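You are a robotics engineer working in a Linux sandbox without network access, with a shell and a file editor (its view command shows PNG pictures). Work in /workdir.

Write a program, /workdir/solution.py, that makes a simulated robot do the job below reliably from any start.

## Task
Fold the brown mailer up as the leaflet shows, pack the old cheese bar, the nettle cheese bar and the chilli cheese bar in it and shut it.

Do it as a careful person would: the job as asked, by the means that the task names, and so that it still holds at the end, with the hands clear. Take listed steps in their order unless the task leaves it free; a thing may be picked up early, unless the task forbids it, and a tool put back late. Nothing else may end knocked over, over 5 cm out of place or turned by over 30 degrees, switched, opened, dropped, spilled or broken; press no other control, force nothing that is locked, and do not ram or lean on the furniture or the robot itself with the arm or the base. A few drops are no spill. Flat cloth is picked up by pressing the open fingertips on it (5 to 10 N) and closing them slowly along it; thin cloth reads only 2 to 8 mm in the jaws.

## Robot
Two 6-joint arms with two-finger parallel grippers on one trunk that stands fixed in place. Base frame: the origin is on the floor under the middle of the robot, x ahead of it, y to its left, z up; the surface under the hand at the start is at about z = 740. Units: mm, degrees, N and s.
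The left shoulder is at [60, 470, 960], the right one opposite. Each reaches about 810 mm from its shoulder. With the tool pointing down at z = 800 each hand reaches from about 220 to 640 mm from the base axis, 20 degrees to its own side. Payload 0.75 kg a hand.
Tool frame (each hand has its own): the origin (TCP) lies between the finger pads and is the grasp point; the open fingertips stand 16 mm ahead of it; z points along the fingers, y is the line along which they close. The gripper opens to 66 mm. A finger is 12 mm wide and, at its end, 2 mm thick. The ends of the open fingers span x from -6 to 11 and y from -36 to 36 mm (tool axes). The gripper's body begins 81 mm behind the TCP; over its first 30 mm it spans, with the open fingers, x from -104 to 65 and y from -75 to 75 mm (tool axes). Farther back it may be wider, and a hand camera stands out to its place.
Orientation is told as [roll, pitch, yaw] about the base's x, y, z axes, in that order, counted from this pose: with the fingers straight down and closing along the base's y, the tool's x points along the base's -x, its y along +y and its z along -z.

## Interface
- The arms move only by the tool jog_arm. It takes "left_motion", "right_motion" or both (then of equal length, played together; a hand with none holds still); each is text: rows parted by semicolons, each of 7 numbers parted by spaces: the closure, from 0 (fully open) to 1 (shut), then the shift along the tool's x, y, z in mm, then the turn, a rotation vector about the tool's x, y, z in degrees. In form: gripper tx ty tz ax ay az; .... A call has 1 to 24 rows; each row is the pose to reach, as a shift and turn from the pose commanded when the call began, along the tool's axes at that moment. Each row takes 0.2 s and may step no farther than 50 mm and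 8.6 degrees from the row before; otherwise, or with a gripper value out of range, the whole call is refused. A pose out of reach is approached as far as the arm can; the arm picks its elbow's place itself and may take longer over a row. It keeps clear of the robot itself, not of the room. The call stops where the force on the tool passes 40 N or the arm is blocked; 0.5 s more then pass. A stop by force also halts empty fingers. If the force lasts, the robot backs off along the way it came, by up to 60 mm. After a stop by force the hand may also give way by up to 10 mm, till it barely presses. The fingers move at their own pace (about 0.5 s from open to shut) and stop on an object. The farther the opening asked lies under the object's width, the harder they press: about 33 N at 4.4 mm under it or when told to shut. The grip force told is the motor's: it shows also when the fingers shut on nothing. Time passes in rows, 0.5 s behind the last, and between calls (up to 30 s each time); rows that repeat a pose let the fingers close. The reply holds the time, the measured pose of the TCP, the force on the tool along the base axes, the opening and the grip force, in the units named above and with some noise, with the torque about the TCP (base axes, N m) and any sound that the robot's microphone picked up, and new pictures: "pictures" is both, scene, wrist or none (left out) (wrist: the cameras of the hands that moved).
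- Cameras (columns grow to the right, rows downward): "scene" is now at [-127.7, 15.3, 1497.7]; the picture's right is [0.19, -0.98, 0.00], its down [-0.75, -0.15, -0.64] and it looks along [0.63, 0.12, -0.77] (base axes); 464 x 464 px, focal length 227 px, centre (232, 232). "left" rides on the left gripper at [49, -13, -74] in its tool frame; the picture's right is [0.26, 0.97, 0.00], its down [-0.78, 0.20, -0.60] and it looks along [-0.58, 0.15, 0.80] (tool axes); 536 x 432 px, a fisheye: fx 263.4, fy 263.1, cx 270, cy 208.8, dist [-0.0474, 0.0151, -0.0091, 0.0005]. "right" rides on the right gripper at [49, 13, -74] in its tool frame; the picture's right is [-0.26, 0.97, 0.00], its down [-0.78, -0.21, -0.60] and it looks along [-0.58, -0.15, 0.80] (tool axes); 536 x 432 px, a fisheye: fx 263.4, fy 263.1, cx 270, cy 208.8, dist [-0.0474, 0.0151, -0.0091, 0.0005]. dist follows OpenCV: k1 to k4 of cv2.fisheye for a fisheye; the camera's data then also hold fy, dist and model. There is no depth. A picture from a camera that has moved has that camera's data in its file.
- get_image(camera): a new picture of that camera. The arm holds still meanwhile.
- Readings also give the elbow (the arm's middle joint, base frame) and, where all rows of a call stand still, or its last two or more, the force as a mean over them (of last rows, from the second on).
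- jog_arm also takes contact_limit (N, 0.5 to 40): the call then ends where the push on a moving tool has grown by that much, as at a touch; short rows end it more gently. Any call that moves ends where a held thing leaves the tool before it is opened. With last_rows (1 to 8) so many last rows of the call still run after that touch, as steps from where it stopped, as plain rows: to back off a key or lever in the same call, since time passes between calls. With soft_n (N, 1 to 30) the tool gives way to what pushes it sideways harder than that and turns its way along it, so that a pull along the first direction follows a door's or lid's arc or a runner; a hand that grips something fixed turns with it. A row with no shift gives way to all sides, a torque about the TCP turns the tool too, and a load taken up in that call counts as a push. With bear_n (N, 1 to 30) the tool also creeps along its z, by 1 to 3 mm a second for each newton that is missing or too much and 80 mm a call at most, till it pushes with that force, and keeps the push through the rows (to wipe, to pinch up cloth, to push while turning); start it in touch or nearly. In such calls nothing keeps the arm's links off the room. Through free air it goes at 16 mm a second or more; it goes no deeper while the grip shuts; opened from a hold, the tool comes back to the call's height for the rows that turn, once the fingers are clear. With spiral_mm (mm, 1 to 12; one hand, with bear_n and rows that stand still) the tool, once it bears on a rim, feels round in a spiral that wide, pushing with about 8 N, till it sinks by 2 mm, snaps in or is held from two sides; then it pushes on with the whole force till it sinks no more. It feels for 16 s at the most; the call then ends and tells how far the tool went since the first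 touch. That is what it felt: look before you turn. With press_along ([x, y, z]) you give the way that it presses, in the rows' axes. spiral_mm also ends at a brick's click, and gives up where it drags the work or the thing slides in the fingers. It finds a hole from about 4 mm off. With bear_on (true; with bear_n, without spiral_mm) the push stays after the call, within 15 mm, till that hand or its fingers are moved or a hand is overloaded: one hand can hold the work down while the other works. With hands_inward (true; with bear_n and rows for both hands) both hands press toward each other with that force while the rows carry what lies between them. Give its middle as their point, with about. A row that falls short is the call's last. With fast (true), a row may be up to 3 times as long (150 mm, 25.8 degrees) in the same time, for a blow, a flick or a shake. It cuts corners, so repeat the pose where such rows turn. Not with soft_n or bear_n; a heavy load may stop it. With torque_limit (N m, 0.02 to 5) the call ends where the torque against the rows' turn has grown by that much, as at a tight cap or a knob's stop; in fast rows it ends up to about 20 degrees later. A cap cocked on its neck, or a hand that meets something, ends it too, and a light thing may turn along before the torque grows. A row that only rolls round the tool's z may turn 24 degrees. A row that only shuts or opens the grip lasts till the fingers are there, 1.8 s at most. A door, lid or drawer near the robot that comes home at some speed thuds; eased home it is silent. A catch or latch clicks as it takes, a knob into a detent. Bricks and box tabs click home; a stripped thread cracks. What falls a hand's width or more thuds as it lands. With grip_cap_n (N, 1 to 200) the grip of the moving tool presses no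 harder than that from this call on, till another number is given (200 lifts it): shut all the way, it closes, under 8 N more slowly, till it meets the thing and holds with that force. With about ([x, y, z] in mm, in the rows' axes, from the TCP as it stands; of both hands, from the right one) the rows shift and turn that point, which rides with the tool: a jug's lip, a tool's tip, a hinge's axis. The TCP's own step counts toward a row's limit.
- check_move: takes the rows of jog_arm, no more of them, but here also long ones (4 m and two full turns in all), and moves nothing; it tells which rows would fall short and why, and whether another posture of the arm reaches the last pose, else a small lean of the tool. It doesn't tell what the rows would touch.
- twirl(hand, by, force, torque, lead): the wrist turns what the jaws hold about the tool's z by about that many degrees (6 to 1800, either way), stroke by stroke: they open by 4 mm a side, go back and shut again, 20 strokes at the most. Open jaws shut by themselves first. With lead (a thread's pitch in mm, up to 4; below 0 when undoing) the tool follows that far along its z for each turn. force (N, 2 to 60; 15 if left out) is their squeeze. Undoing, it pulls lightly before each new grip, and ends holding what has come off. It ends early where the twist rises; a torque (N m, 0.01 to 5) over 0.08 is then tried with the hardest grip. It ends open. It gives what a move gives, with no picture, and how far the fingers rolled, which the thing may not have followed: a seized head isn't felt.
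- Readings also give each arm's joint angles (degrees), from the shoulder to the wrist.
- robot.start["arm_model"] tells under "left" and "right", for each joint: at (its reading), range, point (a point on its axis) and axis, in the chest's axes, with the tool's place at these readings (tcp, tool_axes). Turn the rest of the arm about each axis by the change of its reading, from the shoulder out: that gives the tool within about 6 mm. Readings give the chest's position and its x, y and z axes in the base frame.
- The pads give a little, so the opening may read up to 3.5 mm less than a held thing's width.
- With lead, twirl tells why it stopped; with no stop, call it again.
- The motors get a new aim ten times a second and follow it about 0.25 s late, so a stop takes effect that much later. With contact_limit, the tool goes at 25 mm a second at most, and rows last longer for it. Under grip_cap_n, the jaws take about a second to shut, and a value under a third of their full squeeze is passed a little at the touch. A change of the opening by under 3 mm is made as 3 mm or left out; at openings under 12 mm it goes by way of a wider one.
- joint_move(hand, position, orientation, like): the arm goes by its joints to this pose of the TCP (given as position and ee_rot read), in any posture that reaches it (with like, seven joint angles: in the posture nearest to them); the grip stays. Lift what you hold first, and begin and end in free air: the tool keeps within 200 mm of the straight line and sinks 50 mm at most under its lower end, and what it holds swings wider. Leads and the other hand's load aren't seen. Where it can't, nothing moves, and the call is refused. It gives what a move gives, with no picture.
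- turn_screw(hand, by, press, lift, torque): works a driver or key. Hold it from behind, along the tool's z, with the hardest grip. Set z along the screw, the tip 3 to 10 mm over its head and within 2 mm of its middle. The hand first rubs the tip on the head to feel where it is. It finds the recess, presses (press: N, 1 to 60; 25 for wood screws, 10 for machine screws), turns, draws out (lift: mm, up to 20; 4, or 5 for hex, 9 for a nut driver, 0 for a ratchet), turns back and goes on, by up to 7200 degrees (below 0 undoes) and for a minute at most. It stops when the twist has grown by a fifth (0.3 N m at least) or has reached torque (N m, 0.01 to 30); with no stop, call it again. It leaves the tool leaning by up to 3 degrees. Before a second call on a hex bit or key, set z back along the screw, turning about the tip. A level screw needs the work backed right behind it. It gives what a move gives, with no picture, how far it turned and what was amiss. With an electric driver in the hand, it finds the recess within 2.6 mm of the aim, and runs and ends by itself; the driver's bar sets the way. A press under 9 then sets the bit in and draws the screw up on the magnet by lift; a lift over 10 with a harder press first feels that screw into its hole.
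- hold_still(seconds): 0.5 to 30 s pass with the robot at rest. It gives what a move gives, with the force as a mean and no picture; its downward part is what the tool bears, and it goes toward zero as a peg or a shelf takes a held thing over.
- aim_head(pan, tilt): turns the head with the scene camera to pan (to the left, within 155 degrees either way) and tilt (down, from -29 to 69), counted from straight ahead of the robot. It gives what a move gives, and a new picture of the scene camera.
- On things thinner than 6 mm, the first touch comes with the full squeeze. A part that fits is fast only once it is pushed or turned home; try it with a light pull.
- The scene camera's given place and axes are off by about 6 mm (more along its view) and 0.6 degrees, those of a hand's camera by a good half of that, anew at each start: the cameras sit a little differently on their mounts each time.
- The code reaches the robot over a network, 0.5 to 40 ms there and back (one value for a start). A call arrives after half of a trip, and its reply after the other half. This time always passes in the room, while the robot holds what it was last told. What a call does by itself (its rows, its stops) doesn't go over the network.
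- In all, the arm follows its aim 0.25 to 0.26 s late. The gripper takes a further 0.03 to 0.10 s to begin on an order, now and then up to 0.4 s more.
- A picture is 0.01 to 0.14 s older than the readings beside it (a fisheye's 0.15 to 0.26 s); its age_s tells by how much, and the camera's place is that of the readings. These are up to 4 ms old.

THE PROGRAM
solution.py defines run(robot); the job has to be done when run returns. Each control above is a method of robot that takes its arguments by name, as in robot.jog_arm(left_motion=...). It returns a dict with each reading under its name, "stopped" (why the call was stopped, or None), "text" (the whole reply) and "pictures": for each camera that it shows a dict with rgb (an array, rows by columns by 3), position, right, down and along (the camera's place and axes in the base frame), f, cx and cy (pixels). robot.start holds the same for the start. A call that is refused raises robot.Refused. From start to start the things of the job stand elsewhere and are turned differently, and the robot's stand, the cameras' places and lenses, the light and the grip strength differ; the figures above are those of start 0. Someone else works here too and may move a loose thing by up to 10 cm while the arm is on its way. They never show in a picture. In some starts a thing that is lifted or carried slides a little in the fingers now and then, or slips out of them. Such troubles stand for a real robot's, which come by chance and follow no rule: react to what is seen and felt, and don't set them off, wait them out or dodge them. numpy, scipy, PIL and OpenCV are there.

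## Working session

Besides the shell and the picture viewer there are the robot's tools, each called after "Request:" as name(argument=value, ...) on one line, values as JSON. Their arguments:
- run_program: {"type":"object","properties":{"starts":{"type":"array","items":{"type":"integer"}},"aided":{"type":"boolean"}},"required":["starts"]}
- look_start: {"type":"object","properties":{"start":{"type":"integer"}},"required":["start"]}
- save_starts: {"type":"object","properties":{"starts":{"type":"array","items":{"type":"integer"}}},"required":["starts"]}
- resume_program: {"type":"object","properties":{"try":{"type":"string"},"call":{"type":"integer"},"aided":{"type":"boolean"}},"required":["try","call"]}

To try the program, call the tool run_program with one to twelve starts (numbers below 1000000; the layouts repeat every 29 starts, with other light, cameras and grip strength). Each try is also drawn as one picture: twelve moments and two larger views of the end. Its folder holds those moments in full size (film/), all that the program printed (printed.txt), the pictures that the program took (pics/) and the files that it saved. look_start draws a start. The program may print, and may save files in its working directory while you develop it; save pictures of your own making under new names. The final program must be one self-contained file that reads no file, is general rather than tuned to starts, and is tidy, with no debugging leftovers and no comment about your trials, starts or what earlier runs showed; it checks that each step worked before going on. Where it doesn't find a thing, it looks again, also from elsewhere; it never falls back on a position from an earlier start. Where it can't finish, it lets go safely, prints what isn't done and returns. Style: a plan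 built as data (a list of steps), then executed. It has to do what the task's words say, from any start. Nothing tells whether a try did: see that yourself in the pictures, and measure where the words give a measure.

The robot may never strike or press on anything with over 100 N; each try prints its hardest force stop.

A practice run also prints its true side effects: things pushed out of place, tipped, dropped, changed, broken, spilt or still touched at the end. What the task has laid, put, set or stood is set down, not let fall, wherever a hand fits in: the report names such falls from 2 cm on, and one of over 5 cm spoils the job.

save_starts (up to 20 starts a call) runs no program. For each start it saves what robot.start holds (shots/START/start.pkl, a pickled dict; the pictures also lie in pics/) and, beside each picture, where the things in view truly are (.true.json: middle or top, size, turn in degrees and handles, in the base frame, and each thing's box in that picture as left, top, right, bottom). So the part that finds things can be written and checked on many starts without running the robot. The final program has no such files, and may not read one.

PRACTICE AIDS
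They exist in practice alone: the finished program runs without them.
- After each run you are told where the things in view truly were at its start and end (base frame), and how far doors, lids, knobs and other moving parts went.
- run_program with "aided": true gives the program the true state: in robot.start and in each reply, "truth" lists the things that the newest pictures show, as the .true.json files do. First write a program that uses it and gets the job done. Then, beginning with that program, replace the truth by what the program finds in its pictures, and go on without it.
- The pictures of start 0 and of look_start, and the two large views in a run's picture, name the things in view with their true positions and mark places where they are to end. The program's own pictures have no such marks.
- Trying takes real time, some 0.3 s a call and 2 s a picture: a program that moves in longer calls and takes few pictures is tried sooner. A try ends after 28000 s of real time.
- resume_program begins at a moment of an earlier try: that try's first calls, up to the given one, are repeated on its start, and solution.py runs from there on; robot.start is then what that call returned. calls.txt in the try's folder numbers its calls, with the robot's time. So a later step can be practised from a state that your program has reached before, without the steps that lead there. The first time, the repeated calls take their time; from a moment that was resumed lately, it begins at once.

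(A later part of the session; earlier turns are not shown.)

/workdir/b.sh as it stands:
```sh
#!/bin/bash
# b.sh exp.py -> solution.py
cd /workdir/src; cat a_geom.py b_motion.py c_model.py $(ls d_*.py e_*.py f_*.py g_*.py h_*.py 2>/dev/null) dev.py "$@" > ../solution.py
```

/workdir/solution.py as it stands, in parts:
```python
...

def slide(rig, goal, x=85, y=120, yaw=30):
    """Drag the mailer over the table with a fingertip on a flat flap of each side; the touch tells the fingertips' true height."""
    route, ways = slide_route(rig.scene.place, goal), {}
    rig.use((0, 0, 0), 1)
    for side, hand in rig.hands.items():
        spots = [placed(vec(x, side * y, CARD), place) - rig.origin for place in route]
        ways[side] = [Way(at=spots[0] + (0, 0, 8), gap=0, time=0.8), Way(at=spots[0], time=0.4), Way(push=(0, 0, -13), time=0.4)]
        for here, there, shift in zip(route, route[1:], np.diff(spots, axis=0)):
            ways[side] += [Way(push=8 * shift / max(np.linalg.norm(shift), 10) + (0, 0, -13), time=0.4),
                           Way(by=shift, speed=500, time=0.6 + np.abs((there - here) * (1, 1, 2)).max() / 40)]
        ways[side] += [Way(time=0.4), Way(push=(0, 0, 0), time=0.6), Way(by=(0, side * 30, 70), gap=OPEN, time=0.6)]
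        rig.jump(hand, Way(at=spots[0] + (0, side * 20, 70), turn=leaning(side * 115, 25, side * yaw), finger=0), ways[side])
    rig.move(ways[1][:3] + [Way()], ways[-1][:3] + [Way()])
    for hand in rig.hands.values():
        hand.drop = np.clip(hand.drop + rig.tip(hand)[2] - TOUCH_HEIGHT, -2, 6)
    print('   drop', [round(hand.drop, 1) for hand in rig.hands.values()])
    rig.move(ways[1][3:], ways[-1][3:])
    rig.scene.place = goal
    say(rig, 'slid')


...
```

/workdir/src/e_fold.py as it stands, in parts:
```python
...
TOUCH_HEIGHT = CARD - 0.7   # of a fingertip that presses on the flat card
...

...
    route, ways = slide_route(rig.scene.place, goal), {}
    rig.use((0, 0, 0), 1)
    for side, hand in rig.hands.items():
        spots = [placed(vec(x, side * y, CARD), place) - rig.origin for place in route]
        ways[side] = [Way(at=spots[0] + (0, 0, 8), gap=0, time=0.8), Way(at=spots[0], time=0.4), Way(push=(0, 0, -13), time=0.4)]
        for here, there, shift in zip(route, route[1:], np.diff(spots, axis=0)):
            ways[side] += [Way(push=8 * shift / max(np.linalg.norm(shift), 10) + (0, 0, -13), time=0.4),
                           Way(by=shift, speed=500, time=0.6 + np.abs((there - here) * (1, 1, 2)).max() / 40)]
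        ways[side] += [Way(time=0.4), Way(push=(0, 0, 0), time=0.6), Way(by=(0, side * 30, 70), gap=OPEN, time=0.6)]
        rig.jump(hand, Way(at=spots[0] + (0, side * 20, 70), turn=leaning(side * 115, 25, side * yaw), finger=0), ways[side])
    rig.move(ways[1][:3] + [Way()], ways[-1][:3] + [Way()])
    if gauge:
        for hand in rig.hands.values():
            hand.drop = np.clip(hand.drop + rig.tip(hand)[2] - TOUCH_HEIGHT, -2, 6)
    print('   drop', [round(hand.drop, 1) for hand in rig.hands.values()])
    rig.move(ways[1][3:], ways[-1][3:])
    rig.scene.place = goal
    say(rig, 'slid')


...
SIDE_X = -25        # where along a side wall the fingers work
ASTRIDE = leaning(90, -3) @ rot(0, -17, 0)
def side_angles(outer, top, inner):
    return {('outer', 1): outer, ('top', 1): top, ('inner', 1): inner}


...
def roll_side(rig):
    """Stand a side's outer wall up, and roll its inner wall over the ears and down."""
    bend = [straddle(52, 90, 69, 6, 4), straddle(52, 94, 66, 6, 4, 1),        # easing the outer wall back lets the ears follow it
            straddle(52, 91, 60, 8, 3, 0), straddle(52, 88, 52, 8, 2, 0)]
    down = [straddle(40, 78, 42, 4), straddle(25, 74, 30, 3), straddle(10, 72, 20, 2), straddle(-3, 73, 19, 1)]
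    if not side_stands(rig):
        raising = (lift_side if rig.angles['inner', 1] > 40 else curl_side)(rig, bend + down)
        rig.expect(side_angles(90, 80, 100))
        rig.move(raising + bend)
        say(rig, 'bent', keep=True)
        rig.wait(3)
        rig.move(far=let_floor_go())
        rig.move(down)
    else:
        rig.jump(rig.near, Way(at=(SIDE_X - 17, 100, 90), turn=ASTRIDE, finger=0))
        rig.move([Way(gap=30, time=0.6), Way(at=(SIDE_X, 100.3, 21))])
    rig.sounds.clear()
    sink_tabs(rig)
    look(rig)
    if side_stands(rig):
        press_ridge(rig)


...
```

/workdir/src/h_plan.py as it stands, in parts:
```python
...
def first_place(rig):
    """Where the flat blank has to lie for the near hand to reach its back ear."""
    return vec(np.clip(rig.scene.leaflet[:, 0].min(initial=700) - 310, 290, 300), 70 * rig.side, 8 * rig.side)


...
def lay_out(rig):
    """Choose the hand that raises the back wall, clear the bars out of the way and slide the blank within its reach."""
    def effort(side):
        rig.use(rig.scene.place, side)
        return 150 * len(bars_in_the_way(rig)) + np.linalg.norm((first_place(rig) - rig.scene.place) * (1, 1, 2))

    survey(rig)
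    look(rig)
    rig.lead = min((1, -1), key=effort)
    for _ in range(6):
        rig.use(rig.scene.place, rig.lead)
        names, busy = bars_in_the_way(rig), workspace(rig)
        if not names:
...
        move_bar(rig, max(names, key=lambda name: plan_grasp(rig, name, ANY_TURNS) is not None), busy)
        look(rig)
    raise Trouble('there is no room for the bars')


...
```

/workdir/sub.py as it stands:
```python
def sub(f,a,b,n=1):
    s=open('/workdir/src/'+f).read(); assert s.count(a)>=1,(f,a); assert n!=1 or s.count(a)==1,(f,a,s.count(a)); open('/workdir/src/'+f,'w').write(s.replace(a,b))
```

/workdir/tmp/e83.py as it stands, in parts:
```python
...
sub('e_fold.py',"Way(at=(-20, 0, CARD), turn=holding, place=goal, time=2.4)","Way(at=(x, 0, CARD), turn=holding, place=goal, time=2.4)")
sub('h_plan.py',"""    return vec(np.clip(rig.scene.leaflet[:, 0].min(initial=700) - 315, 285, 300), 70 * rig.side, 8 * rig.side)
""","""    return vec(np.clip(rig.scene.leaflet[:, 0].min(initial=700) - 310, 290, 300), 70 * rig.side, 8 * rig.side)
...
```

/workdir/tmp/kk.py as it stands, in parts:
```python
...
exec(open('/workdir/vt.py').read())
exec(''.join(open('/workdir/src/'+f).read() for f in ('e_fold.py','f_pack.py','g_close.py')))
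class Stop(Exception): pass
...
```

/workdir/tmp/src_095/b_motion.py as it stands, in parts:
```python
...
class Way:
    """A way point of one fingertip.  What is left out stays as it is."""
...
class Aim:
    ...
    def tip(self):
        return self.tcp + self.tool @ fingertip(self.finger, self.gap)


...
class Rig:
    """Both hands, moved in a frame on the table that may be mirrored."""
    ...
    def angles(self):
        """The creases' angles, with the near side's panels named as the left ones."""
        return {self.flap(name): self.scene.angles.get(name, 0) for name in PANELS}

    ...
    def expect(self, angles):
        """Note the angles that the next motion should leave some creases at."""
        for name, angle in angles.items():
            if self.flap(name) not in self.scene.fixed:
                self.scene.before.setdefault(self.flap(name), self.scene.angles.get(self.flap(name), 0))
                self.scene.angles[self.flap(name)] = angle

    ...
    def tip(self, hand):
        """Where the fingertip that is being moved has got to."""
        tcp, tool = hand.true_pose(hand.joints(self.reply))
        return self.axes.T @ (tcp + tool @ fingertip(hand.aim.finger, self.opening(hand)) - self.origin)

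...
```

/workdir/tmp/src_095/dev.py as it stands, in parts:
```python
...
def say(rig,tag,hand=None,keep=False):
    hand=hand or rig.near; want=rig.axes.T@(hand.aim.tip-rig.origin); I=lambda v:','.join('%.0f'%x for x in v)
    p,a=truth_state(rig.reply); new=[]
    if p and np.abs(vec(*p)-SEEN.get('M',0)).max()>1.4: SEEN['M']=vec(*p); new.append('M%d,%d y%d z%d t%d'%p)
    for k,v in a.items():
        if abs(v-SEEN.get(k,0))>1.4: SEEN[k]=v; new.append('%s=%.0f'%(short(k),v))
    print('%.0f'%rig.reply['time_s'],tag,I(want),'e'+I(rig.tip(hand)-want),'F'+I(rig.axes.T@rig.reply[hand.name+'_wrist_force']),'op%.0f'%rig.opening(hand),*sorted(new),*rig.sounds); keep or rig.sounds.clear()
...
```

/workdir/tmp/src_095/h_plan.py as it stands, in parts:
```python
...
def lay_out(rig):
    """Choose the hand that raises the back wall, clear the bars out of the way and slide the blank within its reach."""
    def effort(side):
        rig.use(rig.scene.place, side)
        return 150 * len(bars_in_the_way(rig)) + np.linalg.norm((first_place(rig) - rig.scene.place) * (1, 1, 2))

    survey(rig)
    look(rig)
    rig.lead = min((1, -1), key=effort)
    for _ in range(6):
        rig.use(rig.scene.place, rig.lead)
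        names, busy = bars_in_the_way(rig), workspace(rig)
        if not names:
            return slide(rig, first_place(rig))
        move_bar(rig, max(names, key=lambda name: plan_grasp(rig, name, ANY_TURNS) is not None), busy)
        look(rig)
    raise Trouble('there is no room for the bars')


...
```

Request:
resume_program(try="runs/086_start40", call=238, aided=true)

```text
start 40: the program ran to its end; ended at 399 s after 47 calls; force stops 1, the hardest at 52 N; side effects: none; picture: runs/095_start40/film.png
truly, at the start (base frame, mm): brown mailer middle [342.0, -30.0, 741.0], turned -74.0 degrees; old cheese bar middle [581.0, 212.0, 749.0], turned 157.0 degrees; brown mailer inside top [346.0, -29.0, 743.0], turned -74.0 degrees; nettle cheese bar middle [538.0, 345.0, 749.0], turned -44.0 degrees; chilli cheese bar middle [528.0, -352.0, 749.0], turned -137.0 degrees; brown mailer right outer wall middle [378.0, -158.0, 741.0], turned to -0.0 degrees (shut 90.0, open 0.0); brown mailer left back ear middle [392.0, 115.0, 741.0], turned to 0.0 degrees (shut 90.0, open 0.0); brown mailer right front ear middle [292.0, -175.0, 741.0], turned to -0.0 degrees (shut 90.0, open 0.0); brown mailer left inner wall middle [289.0, 161.0, 741.0], turned to 0.0 degrees (shut 90.0, open 0.0); brown mailer left wall top middle [298.0, 130.0, 741.0], turned to 0.0 degrees (shut 90.0, open 0.0); brown mailer right wall top middle [387.0, -190.0, 741.0], turned to 0.0 degrees (shut 90.0, open 0.0); brown mailer left outer wall middle [307.0, 98.0, 741.0], turned to -0.0 degrees (shut 90.0, open 0.0); brown mailer front wall middle [257.0, -54.0, 741.0], turned to 0.0 degrees (shut 90.0, open 0.0); brown mailer left lid wing middle [482.0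, 127.0, 741.0], turned to 0.0 degrees (shut 90.0, open 0.0); brown mailer right inner wall middle [395.0, -221.0, 741.0], turned to 0.0 degrees (shut 90.0, open 0.0); brown mailer right back ear middle [460.0, -128.0, 741.0], turned to 0.0 degrees (shut 90.0, open 0.0)
truly, at the end (base frame, mm): brown mailer middle [378.0, 3.0, 741.0], turned -90.0 degrees; old cheese bar middle [456.0, 426.0, 749.0], turned -155.0 degrees; brown mailer inside top [382.0, 3.0, 743.0], turned -90.0 degrees; nettle cheese bar middle [538.0, 345.0, 749.0], turned -44.0 degrees; chilli cheese bar middle [528.0, -352.0, 749.0], turned -137.0 degrees; brown mailer left lid wing middle [484.0, 116.0, 849.0], turned to -0.1 degrees (shut 90.0, open 0.0); brown mailer right lid wing middle [483.0, -111.0, 849.0], turned to 0.1 degrees (shut 90.0, open 0.0); brown mailer right inner wall middle [377.0, -195.0, 742.0], turned to 0.1 degrees (shut 90.0, open 0.0); brown mailer right front ear middle [312.0, -123.0, 769.0], turned to -7.8 degrees (shut 90.0, open 0.0); brown mailer left inner wall middle [378.0, 201.0, 743.0], turned to 1.0 degrees (shut 90.0, open 0.0); brown mailer right wall top middle [377.0, -163.0, 742.0], turned to 0.3 degrees (shut 90.0, open 0.0); brown mailer right back ear middle [446.0, -123.0, 768.0], turned to 2.8 degrees (shut 90.0, open 0.0); brown mailer left front ear middle [313.0, 129.0, 769.0], turned to -7.8 degrees (shut 90.0, open 0.0); brown mailer left wall top middle [378.0, 169.0, 742.0], turned to 0.9 degrees (shut 90.0, open 0.0); brown mailer left back ear middle [449.0, 129.0, 767.0], turned to -1.2 degrees (shut 90.0, open 0.0); brown mailer right outer wall middle [377.0, -130.0, 742.0], turned to 0.0 degrees (shut 90.0, open 0.0)
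truly, parts that move: brown mailer right outer wall turns from 90 (shut) to 0 (open) degrees: -0 at the start, -0.6 to 0.2 on the way, 0 at the end; brown mailer left back ear turns from 90 (shut) to 0 (open) degrees: 0 at the start, -1.2 to 0 on the way, -1.2 at the end; brown mailer right front ear turns from 90 (shut) to 0 (open) degrees: -0 at the start, -20.1 to 1.2 on the way, -7.8 at the end; brown mailer left inner wall turns from 90 (shut) to 0 (open) degrees: 0 at the start, -0.4 to 1.1 on the way, 1 at the end; brown mailer left wall top turns from 90 (shut) to 0 (open) degrees: 0 at the start, -0.7 to 1 on the way, 0.9 at the end; brown mailer right wall top turns from 90 (shut) to 0 (open) degrees: 0 at the start, 0 to 1 on the way, 0.3 at the end; brown mailer left outer wall turns from 90 (shut) to 0 (open) degrees: -0 at the start, -1.7 to 0.4 on the way, 0 at the end; brown mailer front wall turns from 90 (shut) to 0 (open) degrees: 0 at the start, 0 to 143.5 on the way, 84.9 at the end
done
```

```bash
cd /workdir; cat $(ls -d runs/* | tail -1)/log.txt; python3 res.py 086_start40 11 1
```

```text
== 326 raise the front wall lead -1
   drop [np.float64(2.4), np.float64(3.7)]
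338 slid 383,165,73 e-1,-0,-0 F5,-5,-4 op66 M377,4 y-1 z742 t0 Rbe=3
347 LOOK 380,-1,-1 d-0.5,-0.1,0.9 m0.93/1136 
363 hold 28,-36,2 e1,-0,-0 F-2,-3,25 op0 b=67 f=16
368 over -19,35,30 e-3,-2,2 F-12,8,11 op46 Lfe=-9 Rfe=-9 f=140
384 off -85,175,139 e0,2,1 F4,-5,-3 op62 Lfe=-8 Rfe=-8
399 LOOK 381,-2,-1 d-0.6,-0.1,0.4 m0.90/1198 f=86? Lfe=-11(-8) Rfe=-11(-8)
done
086_start40 pack the old cheese bar call 524
```

```bash
cd /workdir; python3 - <<'EOF'
from sub import sub
sub('e_fold.py','''def slide(rig, goal, x=85, y=120, yaw=30):
    """Drag the mailer over the table with a fingertip on a flat flap of each side; the touch tells the fingertips' true height."""''','''def slide(rig, goal, x, y, yaw, gauge=False):
    """Drag the mailer over the table with a fingertip on a flat flap of each side; the touch can gauge the fingertips' true height."""''')
sub('e_fold.py','''    for hand in rig.hands.values():
        hand.drop = np.clip(hand.drop + rig.tip(hand)[2] - TOUCH_HEIGHT, -2, 6)
''','''    if gauge:
        for hand in rig.hands.values():
            hand.drop = np.clip(hand.drop + rig.tip(hand)[2] - TOUCH_HEIGHT, -2, 6)
''')
sub('h_plan.py','return slide(rig, first_place(rig))','return slide(rig, first_place(rig), 85, 120, 30, gauge=True)')
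EOF
python3 res.py 086_start40 11 1
```

```text
086_start40 pack the old cheese bar call 524
```

Request:
resume_program(try="runs/086_start40", call=524, aided=true)

```text
start 40: the program ran to its end; ended at 906 s after 70 calls; force stops 0; side effects: none; picture: runs/096_start40/film.png
truly, at the start (base frame, mm): brown mailer middle [342.0, -30.0, 741.0], turned -74.0 degrees; old cheese bar middle [581.0, 212.0, 749.0], turned 157.0 degrees; brown mailer inside top [346.0, -29.0, 743.0], turned -74.0 degrees; nettle cheese bar middle [538.0, 345.0, 749.0], turned -44.0 degrees; chilli cheese bar middle [528.0, -352.0, 749.0], turned -137.0 degrees; brown mailer right outer wall middle [378.0, -158.0, 741.0], turned to -0.0 degrees (shut 90.0, open 0.0); brown mailer left back ear middle [392.0, 115.0, 741.0], turned to 0.0 degrees (shut 90.0, open 0.0); brown mailer right front ear middle [292.0, -175.0, 741.0], turned to -0.0 degrees (shut 90.0, open 0.0); brown mailer left inner wall middle [289.0, 161.0, 741.0], turned to 0.0 degrees (shut 90.0, open 0.0); brown mailer left wall top middle [298.0, 130.0, 741.0], turned to 0.0 degrees (shut 90.0, open 0.0); brown mailer right wall top middle [387.0, -190.0, 741.0], turned to 0.0 degrees (shut 90.0, open 0.0); brown mailer left outer wall middle [307.0, 98.0, 741.0], turned to -0.0 degrees (shut 90.0, open 0.0); brown mailer front wall middle [257.0, -54.0, 741.0], turned to 0.0 degrees (shut 90.0, open 0.0); brown mailer left lid wing middle [482.0, 127.0, 741.0], turned to 0.0 degrees (shut 90.0, open 0.0); brown mailer right inner wall middle [395.0, -221.0, 741.0], turned to 0.0 degrees (shut 90.0, open 0.0); brown mailer right back ear middle [460.0, -128.0, 741.0], turned to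 0.0 degrees (shut 90.0, open 0.0)
truly, at the end (base frame, mm): brown mailer middle [379.0, 5.0, 741.0], turned -91.0 degrees; old cheese bar middle [388.0, -49.0, 752.0], turned -178.0 degrees; brown mailer inside top [383.0, 5.0, 743.0], turned -91.0 degrees; nettle cheese bar middle [538.0, 345.0, 749.0], turned -44.0 degrees; chilli cheese bar middle [517.0, -345.0, 749.0], turned -137.0 degrees; brown mailer left lid wing middle [440.0, 118.0, 859.0], turned to -0.0 degrees (shut 90.0, open 0.0); brown mailer right lid wing middle [437.0, -110.0, 859.0], turned to 1.4 degrees (shut 90.0, open 0.0); brown mailer left wall top middle [380.0, 105.0, 801.0], turned to 87.7 degrees (shut 90.0, open 0.0); brown mailer right wall top middle [378.0, -95.0, 801.0], turned to 85.9 degrees (shut 90.0, open 0.0); brown mailer left outer wall middle [380.0, 108.0, 771.0], turned to 89.5 degrees (shut 90.0, open 0.0); brown mailer right outer wall middle [378.0, -99.0, 771.0], turned to 89.5 degrees (shut 90.0, open 0.0); brown mailer left inner wall middle [380.0, 101.0, 772.0], turned to 91.6 degrees (shut 90.0, open 0.0); brown mailer left back ear middle [413.0, 105.0, 770.0], turned to 89.5 degrees (shut 90.0, open 0.0); brown mailer left front ear middle [347.0, 105.0, 770.0], turned to 89.5 degrees (shut 90.0, open 0.0); brown mailer right inner wall middle [378.0, -92.0, 772.0], turned to 93.4 degrees (shut 90.0, open 0.0); brown mailer right back ear middle [411.0, -96.0, 770.0], turned to 89.5 degrees (shut 90.0, open 0.0)
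truly, parts that move: brown mailer right outer wall turns from 90 (shut) to 0 (open) degrees: -0 at the start, -0.3 to 91.5 on the way, 89.5 at the end; brown mailer left back ear turns from 90 (shut) to 0 (open) degrees: 0 at the start, -1.2 to 149.1 on the way, 89.5 at the end; brown mailer right front ear turns from 90 (shut) to 0 (open) degrees: -0 at the start, -23.6 to 146.4 on the way, 89.5 at the end; brown mailer left inner wall turns from 90 (shut) to 0 (open) degrees: 0 at the start, 0 to 106.1 on the way, 91.6 at the end; brown mailer left wall top turns from 90 (shut) to 0 (open) degrees: 0 at the start, -0.2 to 98.8 on the way, 87.7 at the end; brown mailer right wall top turns from 90 (shut) to 0 (open) degrees: 0 at the start, 0 to 89.3 on the way, 85.9 at the end; brown mailer left outer wall turns from 90 (shut) to 0 (open) degrees: -0 at the start, -0.1 to 90.3 on the way, 89.5 at the end; brown mailer front wall turns from 90 (shut) to 0 (open) degrees: 0 at the start, 0 to 144.8 on the way, 89.4 at the end
done
```

```bash
cd /workdir; cat $(ls -d runs/* | tail -1)/log.txt
```

```text
816 LOOK 391,-90,3 d-0.5,0.3,0.4 m0.91/1034 
== 816 pack the old cheese bar lead -1
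850 LOOK 383,0,-1 d0.1,0.5,1.0 m0.93/1031 
   in box old 0.41 [330.  -35.5  90. ] [-129.9 -456.5   65. ]
    old 0.70 [461.2 422.4  24. ]
    nettle 0.62 [539.9 337.2 133. ]
    chilli 0.62 [ 513. -350.   43.]
    old left 180 16 0.81 [461.6 421.5  24. ] [ 1.7  0.5 -1. ]
872 grip 2,0,6 e-0,-0,-1 F-2,1,4 op46 Lbe=90 Lfe=90 Li=92 Lo=90 Lt=88 M379,5 y-1 z741 t0 Ro=90 Rt=86 b=89
   in hand 0.74 [-1.1 -1. ] -1 [ 0.7 -0.8 -2. ]
882 down 8,-34,8 e-0,-0,4 F-6,10,6 op46 Rbe=90 Ri=93 f=89
891 off -18,200,120 e1,1,-1 F5,-5,-1 op0
906 LOOK 383,0,-1 d0.1,0.3,1.0 m0.93/1029 
   in box old 0.70 [392.  -45.7   2. ] [0.1 8.3 0. ]
done
```

```bash
cd /workdir; cat > src/x1.py <<'EOF'

_sink=sink_tabs; NN=[0]
def sink_tabs(rig):
    NN[0]+=1
    if NN[0]==1:
        rig.move([Way(at=(SIDE_X, 100.3, 21), turn=ASTRIDE, finger=0, gap=44, push=(0,0,0), time=1.4), Way(by=(-17,0,85)), Way(by=(0,100,30), speed=150)])
        say(rig,'forced'); rig.expect(side_angles(90,80,100))
    else: _sink(rig)
_move=Rig.move
def move(self,near=(),far=(),**k):
    if NN[0]==1 and len(near) in (8,4) and not far and near[-1].push is not None:
        for i,w in enumerate(near):
            _move(self,[w]); say(self,'w%d'%i)
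    else: _move(self,near,far,**k)
Rig.move=move
EOF
python3 res.py 086_start47 8 1 "roll the right side wall in" x1.py
```

```text
086_start47 roll the right side wall in call 376
```

Request:
resume_program(try="runs/086_start47", call=376, aided=true)

```text
start 47: the program ran to its end; ended at 775 s after 137 calls; force stops 0; side effects: none; picture: runs/097_start47/film.png
truly, at the start (base frame, mm): brown mailer middle [339.0, -81.0, 741.0], turned -112.0 degrees; old cheese bar middle [521.0, 151.0, 749.0], turned 89.0 degrees; brown mailer inside top [342.0, -83.0, 743.0], turned -112.0 degrees; nettle cheese bar middle [410.0, 226.0, 749.0], turned -131.0 degrees; chilli cheese bar middle [314.0, -443.0, 749.0], turned 0.0 degrees; brown mailer left front ear middle [304.0, 68.0, 741.0], turned to -0.0 degrees (shut 90.0, open 0.0); brown mailer left outer wall middle [388.0, 42.0, 741.0], turned to -0.0 degrees (shut 90.0, open 0.0); brown mailer left wall top middle [400.0, 73.0, 741.0], turned to 0.0 degrees (shut 90.0, open 0.0); brown mailer left inner wall middle [412.0, 103.0, 741.0], turned to 0.0 degrees (shut 90.0, open 0.0); brown mailer left back ear middle [466.0, 3.0, 741.0], turned to 0.0 degrees (shut 90.0, open 0.0); brown mailer front wall middle [257.0, -49.0, 741.0], turned to 0.0 degrees (shut 90.0, open 0.0); brown mailer right lid wing middle [460.0, -253.0, 741.0], turned to 0.0 degrees (shut 90.0, open 0.0); brown mailer back wall middle [421.0, -114.0, 741.0], turned to -0.0 degrees (shut 90.0, open 0.0); brown mailer right back ear middle [373.0, -231.0, 741.0], turned to 0.0 degrees (shut 90.0, open 0.0); brown mailer left lid wing middle [545.0, -41.0, 741.0], turned to 0.0 degrees (shut 90.0, open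 0.0); brown mailer right inner wall middle [265.0, -266.0, 741.0], turned to 0.0 degrees (shut 90.0, open 0.0)
truly, at the end (base frame, mm): brown mailer middle [375.0, 8.0, 741.0], turned -98.0 degrees; old cheese bar middle [517.0, 361.0, 749.0], turned 138.0 degrees; brown mailer inside top [379.0, 8.0, 743.0], turned -98.0 degrees; nettle cheese bar middle [575.0, 441.0, 749.0], turned -152.0 degrees; chilli cheese bar middle [314.0, -443.0, 749.0], turned 0.0 degrees; brown mailer right lid wing middle [421.0, -113.0, 859.0], turned to 1.4 degrees (shut 90.0, open 0.0); brown mailer left lid wing middle [453.0, 112.0, 859.0], turned to 0.2 degrees (shut 90.0, open 0.0); brown mailer right wall top middle [361.0, -91.0, 800.0], turned to 90.9 degrees (shut 90.0, open 0.0); brown mailer left inner wall middle [403.0, 204.0, 743.0], turned to 0.9 degrees (shut 90.0, open 0.0); brown mailer left wall top middle [398.0, 173.0, 742.0], turned to 0.9 degrees (shut 90.0, open 0.0); brown mailer right outer wall middle [360.0, -94.0, 771.0], turned to 89.5 degrees (shut 90.0, open 0.0); brown mailer left back ear middle [423.0, 105.0, 771.0], turned to 84.3 degrees (shut 90.0, open 0.0); brown mailer left front ear middle [356.0, 115.0, 771.0], turned to 84.3 degrees (shut 90.0, open 0.0); brown mailer right inner wall middle [361.0, -87.0, 771.0], turned to 88.4 degrees (shut 90.0, open 0.0); brown mailer right back ear middle [394.0, -96.0, 771.0], turned to 89.5 degrees (shut 90.0, open 0.0); brown mailer right front ear middle [327.0, -86.0, 771.0], turned to 89.5 degrees (shut 90.0, open 0.0)
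truly, parts that move: brown mailer left front ear turns from 90 (shut) to 0 (open) degrees: -0 at the start, -14.7 to 143.4 on the way, 84.3 at the end; brown mailer left outer wall turns from 90 (shut) to 0 (open) degrees: -0 at the start, -0 to 1.8 on the way, 0 at the end; brown mailer left wall top turns from 90 (shut) to 0 (open) degrees: 0 at the start, 0 to 2.7 on the way, 0.9 at the end; brown mailer left inner wall turns from 90 (shut) to 0 (open) degrees: 0 at the start, 0 to 2.4 on the way, 0.9 at the end; brown mailer left back ear turns from 90 (shut) to 0 (open) degrees: 0 at the start, -18.1 to 143.6 on the way, 84.3 at the end; brown mailer front wall turns from 90 (shut) to 0 (open) degrees: 0 at the start, 0 to 141.8 on the way, 87.9 at the end; brown mailer right lid wing turns from 90 (shut) to 0 (open) degrees: 0 at the start, 0 to 1.9 on the way, 1.4 at the end; brown mailer back wall turns from 90 (shut) to 0 (open) degrees: -0 at the start, -0 to 143.3 on the way, 87.9 at the end
done
```

```bash
cd /workdir; cat $(ls -d runs/* | tail -1)/log.txt
```

```text
== 579 roll the right side wall in lead 1
591 pinch -8,166,3 e-1,-0,-0 F-1,2,24 op61 Lbe=85 Lfe=85 M372,7 y-7 z742 t0 Rbe=86 Rfe=87 Rw=2
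600 lifted -8,166,3 e-0,-0,0 F-5,7,29 op59 Rfe=90 Ri=32 Rt=2
615 LOOK 376,7,-7 d0.5,0.7,-0.0 m0.96/1257 Rbe=82(86) Ri=16(13)
631 hold -8,-42,4 e1,1,0 F2,2,19 op0 Ri=13 Rt=0 b=84 f=84
641 bent -25,88,52 e1,-3,4 F-2,2,12 op33 M372,9 y-7 z741 t0 Rbe=90 Ri=39 Ro=90 Rt=88
655 forced -42,200,136 e2,-0,-0 F3,-7,-1 op43 M366,9 y-7 z741 t0 Rbe=86 Rfe=87 Ri=27 Ro=50 Rt=57
673 LOOK 369,9,-7 d-0.1,1.5,-0.4 m0.91/1257 Rbe=82(86) Ro=49 Rt=19(57) Ri=67(27)
682 LOOK 370,9,-7 d-0.0,1.5,-0.4 m0.93/1239 Rbe=82(86) Rt=18(57) Ri=67(27)
== 682 roll the right side wall in lead 1
701 hold -8,-42,4 e0,2,0 F5,6,18 op0 Ri=32 Ro=55 Rt=72
702 w0 -25,128,28 e1,-1,-0 F-0,2,-5 op66 Ro=57 Rt=68
703 w1 -25,124,36 e1,1,-1 F-1,2,-6 op66 Ri=29 Ro=59 Rt=62
704 w2 -25,117,43 e1,1,-2 F-1,2,-5 op66 Ri=27 Ro=71 Rt=57
705 w3 -25,108,49 e1,2,-1 F-0,1,-6 op66 Rbe=88 Rfe=88 Ro=84
707 w4 -25,90,69 e-1,2,-3 F1,-1,4 op31 Ri=28 Ro=81 Rt=70
709 w5 -25,94,66 e-1,2,-2 F-1,3,1 op25 Ri=33 Rt=75
711 w6 -25,91,60 e-0,-0,1 F-4,4,6 op27 Ri=42 Ro=84
712 w7 -25,88,52 e-0,-3,3 F-4,4,8 op31 Ro=88 Rt=90
712 bent -25,88,52 e-0,-3,3 F-4,4,8 op31
721 w0 -25,78,42 e1,-5,7 F-0,1,-1 op38 M369,13 y-9 z741 t0
722 w1 -25,74,30 e-0,-6,8 F-2,5,5 op39 M387,2 y-23 z741 t0 Ri=47 Rt=92
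724 w2 -25,72,20 e-0,-6,9 F-3,7,5 op34 Ri=54
725 w3 -25,73,19 e1,-5,9 F-3,8,1 op31 M379,12 y-12 z742 t0 Ri=59
   shut (90.3,69.8,110.2) foot 96.9,2.9 op8.3 ff29 F [ 4.  8. -3.]
   light (90.2,80.5,99.9) foot 97.0,1.7 op9.4 ff3 F [-3. -6.  6.]
   open (89.6,80.6,98.6) foot 95.8,1.8 op30.4 ff0 F [ 3.  8. -2.]
751 LOOK 380,10,-8 d0.5,1.2,-0.1 m0.94/1202 Lfe=80(84) Rfe=83(90) Rbe=81(90) Ro=89 Rt=60(81) Ri=116(99)
761 ridge -24,97,63 e1,0,-1 F2,-3,28 op0 M376,11 y-8 z743 t1 Ri=89 Ro=90 Rt=90 b=88 f=88 click, click
   pressed (89.5,90.9,88.4) foot 95.8,0.6 op0.0 ff23 F [ 5.  6. -2.]
775 LOOK 379,8,-8 d0.2,1.4,-0.1 m0.95/1171 Lfe=80(84) Rt=87(91) Ri=92(88)
done
```

```bash
cd /workdir; python3 - <<'EOF'
from sub import sub
sub('e_fold.py',"(lift_side if rig.angles['inner', 1] > 40 else curl_side)","(lift_side if rig.angles['outer', 1] > 35 else curl_side)")
EOF
./b.sh; timeout 560 python3 dry2.py 0 11 18 2>&1 | cut -c1-330; cp -r src tmp/src_098
```

```text
0 lead 1 t1021 c543 cpu7 moved nettle [460.  440.  -33.7] | moved chilli [ 560.  -260.    -9.4] | drop [np.float64(2.7), np.float64(2.7)] | done 
      raise the fron/base:6
11 lead -1 t1010 c536 cpu5 moved old [440.  440.  -33.9] | drop [np.float64(2.7), np.float64(2.7)] | done 
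      raise the fron/base:6
18 lead 1 t1036 c550 cpu7 moved old [520.  360.  -41.9] | moved nettle [580. 440.  27.] | drop [np.float64(2.7), np.float64(2.7)] | done 
      raise the fron/base:6 pack the old c/nettle:2
```

Request:
run_program(starts=[58,59,60,62,64,66,67,68,69,71,76,77], aided=true)

```text
start 58: the program ran to its end; ended at 1275 s after 828 calls; force stops 0; side effects: none; picture: runs/098_start58/film.png
truly, at the start (base frame, mm): brown mailer middle [294.0, 18.0, 741.0], turned -78.0 degrees; old cheese bar middle [312.0, 483.0, 749.0], turned 85.0 degrees; brown mailer inside top [298.0, 19.0, 743.0], turned -78.0 degrees; nettle cheese bar middle [341.0, 338.0, 749.0], turned -34.0 degrees; chilli cheese bar middle [487.0, -175.0, 749.0], turned -15.0 degrees; brown mailer back wall middle [381.0, 36.0, 741.0], turned to -0.0 degrees (shut 90.0, open 0.0); brown mailer right back ear middle [405.0, -88.0, 741.0], turned to 0.0 degrees (shut 90.0, open 0.0); brown mailer right outer wall middle [321.0, -112.0, 741.0], turned to -0.0 degrees (shut 90.0, open 0.0); brown mailer right wall top middle [328.0, -145.0, 741.0], turned to 0.0 degrees (shut 90.0, open 0.0); brown mailer lid middle [466.0, 54.0, 741.0], turned to -0.0 degrees (shut 90.0, open 0.0); brown mailer right lid wing middle [490.0, -58.0, 741.0], turned to 0.0 degrees (shut 90.0, open 0.0); brown mailer front wall middle [208.0, 0.0, 741.0], turned to 0.0 degrees (shut 90.0, open 0.0); brown mailer right inner wall middle [335.0, -176.0, 741.0], turned to 0.0 degrees (shut 90.0, open 0.0); brown mailer right front ear middle [235.0, -123.0, 741.0], turned to -0.0 degrees (shut 90.0, open 0.0); brown mailer left back ear middle [354.0, 159.0, 741.0],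 turned to 0.0 degrees (shut 90.0, open 0.0); brown mailer left outer wall middle [267.0, 148.0, 741.0], turned to -0.0 degrees (shut 90.0, open 0.0)
truly, at the end (base frame, mm): brown mailer left wall top middle [396.0, 106.0, 801.0], turned to 88.3 degrees (shut 90.0, open 0.0); brown mailer right wall top middle [391.0, -95.0, 801.0], turned to 87.9 degrees (shut 90.0, open 0.0); brown mailer left outer wall middle [396.0, 109.0, 771.0], turned to 89.5 degrees (shut 90.0, open 0.0); brown mailer left lid wing middle [395.0, 96.0, 777.0], turned to 93.5 degrees (shut 90.0, open 0.0); brown mailer right outer wall middle [391.0, -98.0, 771.0], turned to 89.5 degrees (shut 90.0, open 0.0); brown mailer right inner wall middle [391.0, -91.0, 772.0], turned to 91.4 degrees (shut 90.0, open 0.0)
truly, parts that move: brown mailer back wall turns from 90 (shut) to 0 (open) degrees: -0 at the start, -0 to 143.2 on the way, 91.3 at the end; brown mailer right back ear turns from 90 (shut) to 0 (open) degrees: 0 at the start, -3.1 to 148.2 on the way, 89.5 at the end; brown mailer right outer wall turns from 90 (shut) to 0 (open) degrees: -0 at the start, -0.1 to 90.4 on the way, 89.5 at the end; brown mailer right wall top turns from 90 (shut) to 0 (open) degrees: 0 at the start, -0.2 to 98.1 on the way, 87.9 at the end; brown mailer lid turns from 90 (shut) to 0 (open) degrees: -0 at the start, -2 to 91 on the way, 91 at the end; brown mailer right lid wing turns from 90 (shut) to 0 (open) degrees: 0 at the start, 0 to 155 on the way, 91.2 at the end; brown mailer front wall turns from 90 (shut) to 0 (open) degrees: 0 at the start, 0 to 143.3 on the way, 89.1 at the end; brown mailer right inner wall turns from 90 (shut) to 0 (open) degrees: 0 at the start, -0.3 to 110.7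 on the way, 91.4 at the end
done

start 59: the program ran to its end; ended at 1258 s after 804 calls; force stops 0; side effects: none; picture: runs/098_start59/film.png
truly, at the start (base frame, mm): brown mailer middle [366.0, 64.0, 741.0], turned -101.0 degrees; old cheese bar middle [452.0, 477.0, 749.0], turned 127.0 degrees; brown mailer inside top [369.0, 64.0, 743.0], turned -101.0 degrees; nettle cheese bar middle [376.0, 352.0, 749.0], turned -40.0 degrees; chilli cheese bar middle [532.0, -184.0, 749.0], turned -60.0 degrees; brown mailer right front ear middle [255.0, -42.0, 741.0], turned to -0.0 degrees (shut 90.0, open 0.0); brown mailer right outer wall middle [340.0, -66.0, 741.0], turned to -0.0 degrees (shut 90.0, open 0.0); brown mailer right wall top middle [333.0, -98.0, 741.0], turned to 0.0 degrees (shut 90.0, open 0.0); brown mailer front wall middle [279.0, 82.0, 741.0], turned to 0.0 degrees (shut 90.0, open 0.0); brown mailer left inner wall middle [404.0, 259.0, 741.0], turned to 0.0 degrees (shut 90.0, open 0.0); brown mailer right inner wall middle [327.0, -130.0, 741.0], turned to 0.0 degrees (shut 90.0, open 0.0); brown mailer right back ear middle [426.0, -76.0, 741.0], turned to 0.0 degrees (shut 90.0, open 0.0); brown mailer left wall top middle [398.0, 227.0, 741.0], turned to 0.0 degrees (shut 90.0, open 0.0); brown mailer back wall middle [452.0, 47.0, 741.0], turned to -0.0 degrees (shut 90.0, open 0.0); brown mailer left outer wall middle [392.0, 195.0, 741.0], turned to -0.0 degrees (shut 90.0, open 0.0); brown mailer left front ear middle [305.0, 205.0, 741.0], turned to -0.0 degrees (shut 90.0, open 0.0)
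truly, at the end (base frame, mm): brown mailer left wall top middle [400.0, 108.0, 801.0], turned to 88.5 degrees (shut 90.0, open 0.0); brown mailer right wall top middle [389.0, -92.0, 801.0], turned to 89.1 degrees (shut 90.0, open 0.0); brown mailer left outer wall middle [400.0, 111.0, 771.0], turned to 89.5 degrees (shut 90.0, open 0.0); brown mailer left lid wing middle [399.0, 99.0, 777.0], turned to 92.9 degrees (shut 90.0, open 0.0); brown mailer right outer wall middle [389.0, -96.0, 771.0], turned to 89.5 degrees (shut 90.0, open 0.0); brown mailer right inner wall middle [389.0, -88.0, 772.0], turned to 90.2 degrees (shut 90.0, open 0.0)
truly, parts that move: brown mailer right front ear turns from 90 (shut) to 0 (open) degrees: -0 at the start, -12.7 to 146.5 on the way, 89.5 at the end; brown mailer right outer wall turns from 90 (shut) to 0 (open) degrees: -0 at the start, -0.1 to 91.2 on the way, 89.5 at the end; brown mailer right wall top turns from 90 (shut) to 0 (open) degrees: 0 at the start, -0.1 to 90.9 on the way, 89.1 at the end; brown mailer front wall turns from 90 (shut) to 0 (open) degrees: 0 at the start, 0 to 140.9 on the way, 89.2 at the end; brown mailer left inner wall turns from 90 (shut) to 0 (open) degrees: 0 at the start, 0 to 107.7 on the way, 90.8 at the end; brown mailer right inner wall turns from 90 (shut) to 0 (open) degrees: 0 at the start, 0 to 109.9 on the way, 90.2 at the end; brown mailer right back ear turns from 90 (shut) to 0 (open) degrees: 0 at the start, -1.1 to 148.3 on the way, 89.5 at the end; brown mailer left wall top turns from 90 (shut) to 0 (open) degrees: 0 at the start, 0 to 98.9 on the way, 88.5 at the end
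done

start 60: the program ran to its end; ended at 1292 s after 826 calls; force stops 1, the hardest at 40 N; side effects: none; picture: runs/098_start60/film.png
truly, at the start (base frame, mm): brown mailer middle [306.0, 81.0, 741.0], turned -97.0 degrees; old cheese bar middle [346.0, 413.0, 749.0], turned -37.0 degrees; brown mailer inside top [310.0, 80.0, 743.0], turned -97.0 degrees; nettle cheese bar middle [569.0, 349.0, 749.0], turned 44.0 degrees; chilli cheese bar middle [462.0, -246.0, 749.0], turned 104.0 degrees; brown mailer right back ear middle [378.0, -55.0, 741.0], turned to 0.0 degrees (shut 90.0, open 0.0); brown mailer right outer wall middle [291.0, -51.0, 741.0], turned to -0.0 degrees (shut 90.0, open 0.0); brown mailer back wall middle [394.0, 70.0, 741.0], turned to -0.0 degrees (shut 90.0, open 0.0); brown mailer right wall top middle [287.0, -84.0, 741.0], turned to 0.0 degrees (shut 90.0, open 0.0); brown mailer right lid wing middle [468.0, -53.0, 741.0], turned to 0.0 degrees (shut 90.0, open 0.0); brown mailer left inner wall middle [330.0, 277.0, 741.0], turned to 0.0 degrees (shut 90.0, open 0.0); brown mailer right inner wall middle [283.0, -116.0, 741.0], turned to 0.0 degrees (shut 90.0, open 0.0); brown mailer lid middle [480.0, 60.0, 741.0], turned to -0.0 degrees (shut 90.0, open 0.0); brown mailer left wall top middle [326.0, 245.0, 741.0], turned to 0.0 degrees (shut 90.0, open 0.0); brown mailer right front ear middle [205.0, -34.0, 741.0], turned to -0.0 degrees (shut 90.0, open 0.0); brown mailer front wall middle [219.0, 91.0, 741.0], turned to 0.0 degrees (shut 90.0, open 0.0)
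truly, at the end (base frame, mm): brown mailer left wall top middle [397.0, 112.0, 801.0], turned to 88.8 degrees (shut 90.0, open 0.0); brown mailer right wall top middle [387.0, -88.0, 801.0], turned to 89.6 degrees (shut 90.0, open 0.0); brown mailer left outer wall middle [397.0, 115.0, 771.0], turned to 89.5 degrees (shut 90.0, open 0.0); brown mailer left lid wing middle [397.0, 103.0, 776.0], turned to 90.3 degrees (shut 90.0, open 0.0); brown mailer right outer wall middle [387.0, -92.0, 771.0], turned to 89.5 degrees (shut 90.0, open 0.0); brown mailer right inner wall middle [387.0, -85.0, 772.0], turned to 89.7 degrees (shut 90.0, open 0.0)
truly, parts that move: brown mailer right back ear turns from 90 (shut) to 0 (open) degrees: 0 at the start, -1.1 to 149.3 on the way, 89.5 at the end; brown mailer right outer wall turns from 90 (shut) to 0 (open) degrees: -0 at the start, -0.1 to 90.3 on the way, 89.5 at the end; brown mailer back wall turns from 90 (shut) to 0 (open) degrees: -0 at the start, -0 to 142 on the way, 91.1 at the end; brown mailer right wall top turns from 90 (shut) to 0 (open) degrees: 0 at the start, 0 to 97.6 on the way, 89.6 at the end; brown mailer right lid wing turns from 90 (shut) to 0 (open) degrees: 0 at the start, 0 to 155.4 on the way, 92.1 at the end; brown mailer left inner wall turns from 90 (shut) to 0 (open) degrees: 0 at the start, 0 to 107.3 on the way, 90.5 at the end; brown mailer right inner wall turns from 90 (shut) to 0 (open) degrees: 0 at the start, 0 to 110 on the way, 89.7 at the end; brown mailer lid turns from 90 (shut) to 0 (open) degrees: -0 at the start, -1.4 to 91.5 on the way, 91.2 at the end
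done

start 62: the program ran to its end; ended at 1281 s after 834 calls; force stops 0; side effects: none; picture: runs/098_start62/film.png
truly, at the start (base frame, mm): brown mailer middle [369.0, -18.0, 741.0], turned -117.0 degrees; old cheese bar middle [357.0, 320.0, 749.0], turned -145.0 degrees; brown mailer inside top [373.0, -20.0, 743.0], turned -117.0 degrees; nettle cheese bar middle [590.0, 206.0, 749.0], turned -164.0 degrees; chilli cheese bar middle [488.0, -354.0, 749.0], turned -33.0 degrees; brown mailer left front ear middle [348.0, 133.0, 741.0], turned to -0.0 degrees (shut 90.0, open 0.0); brown mailer left inner wall middle [458.0, 159.0, 741.0], turned to 0.0 degrees (shut 90.0, open 0.0); brown mailer left wall top middle [443.0, 130.0, 741.0], turned to 0.0 degrees (shut 90.0, open 0.0); brown mailer right outer wall middle [310.0, -137.0, 741.0], turned to -0.0 degrees (shut 90.0, open 0.0); brown mailer right wall top middle [295.0, -167.0, 741.0], turned to 0.0 degrees (shut 90.0, open 0.0); brown mailer left outer wall middle [429.0, 100.0, 741.0], turned to -0.0 degrees (shut 90.0, open 0.0); brown mailer right inner wall middle [281.0, -196.0, 741.0], turned to 0.0 degrees (shut 90.0, open 0.0); brown mailer right back ear middle [391.0, -170.0, 741.0], turned to 0.0 degrees (shut 90.0, open 0.0); brown mailer right front ear middle [235.0, -92.0, 741.0], turned to -0.0 degrees (shut 90.0, open 0.0); brown mailer back wall middle [449.0, -58.0, 741.0], turned to -0.0 degrees (shut 90.0, open 0.0); brown mailer front wall middle [290.0, 21.0, 741.0], turned to 0.0 degrees (shut 90.0, open 0.0)
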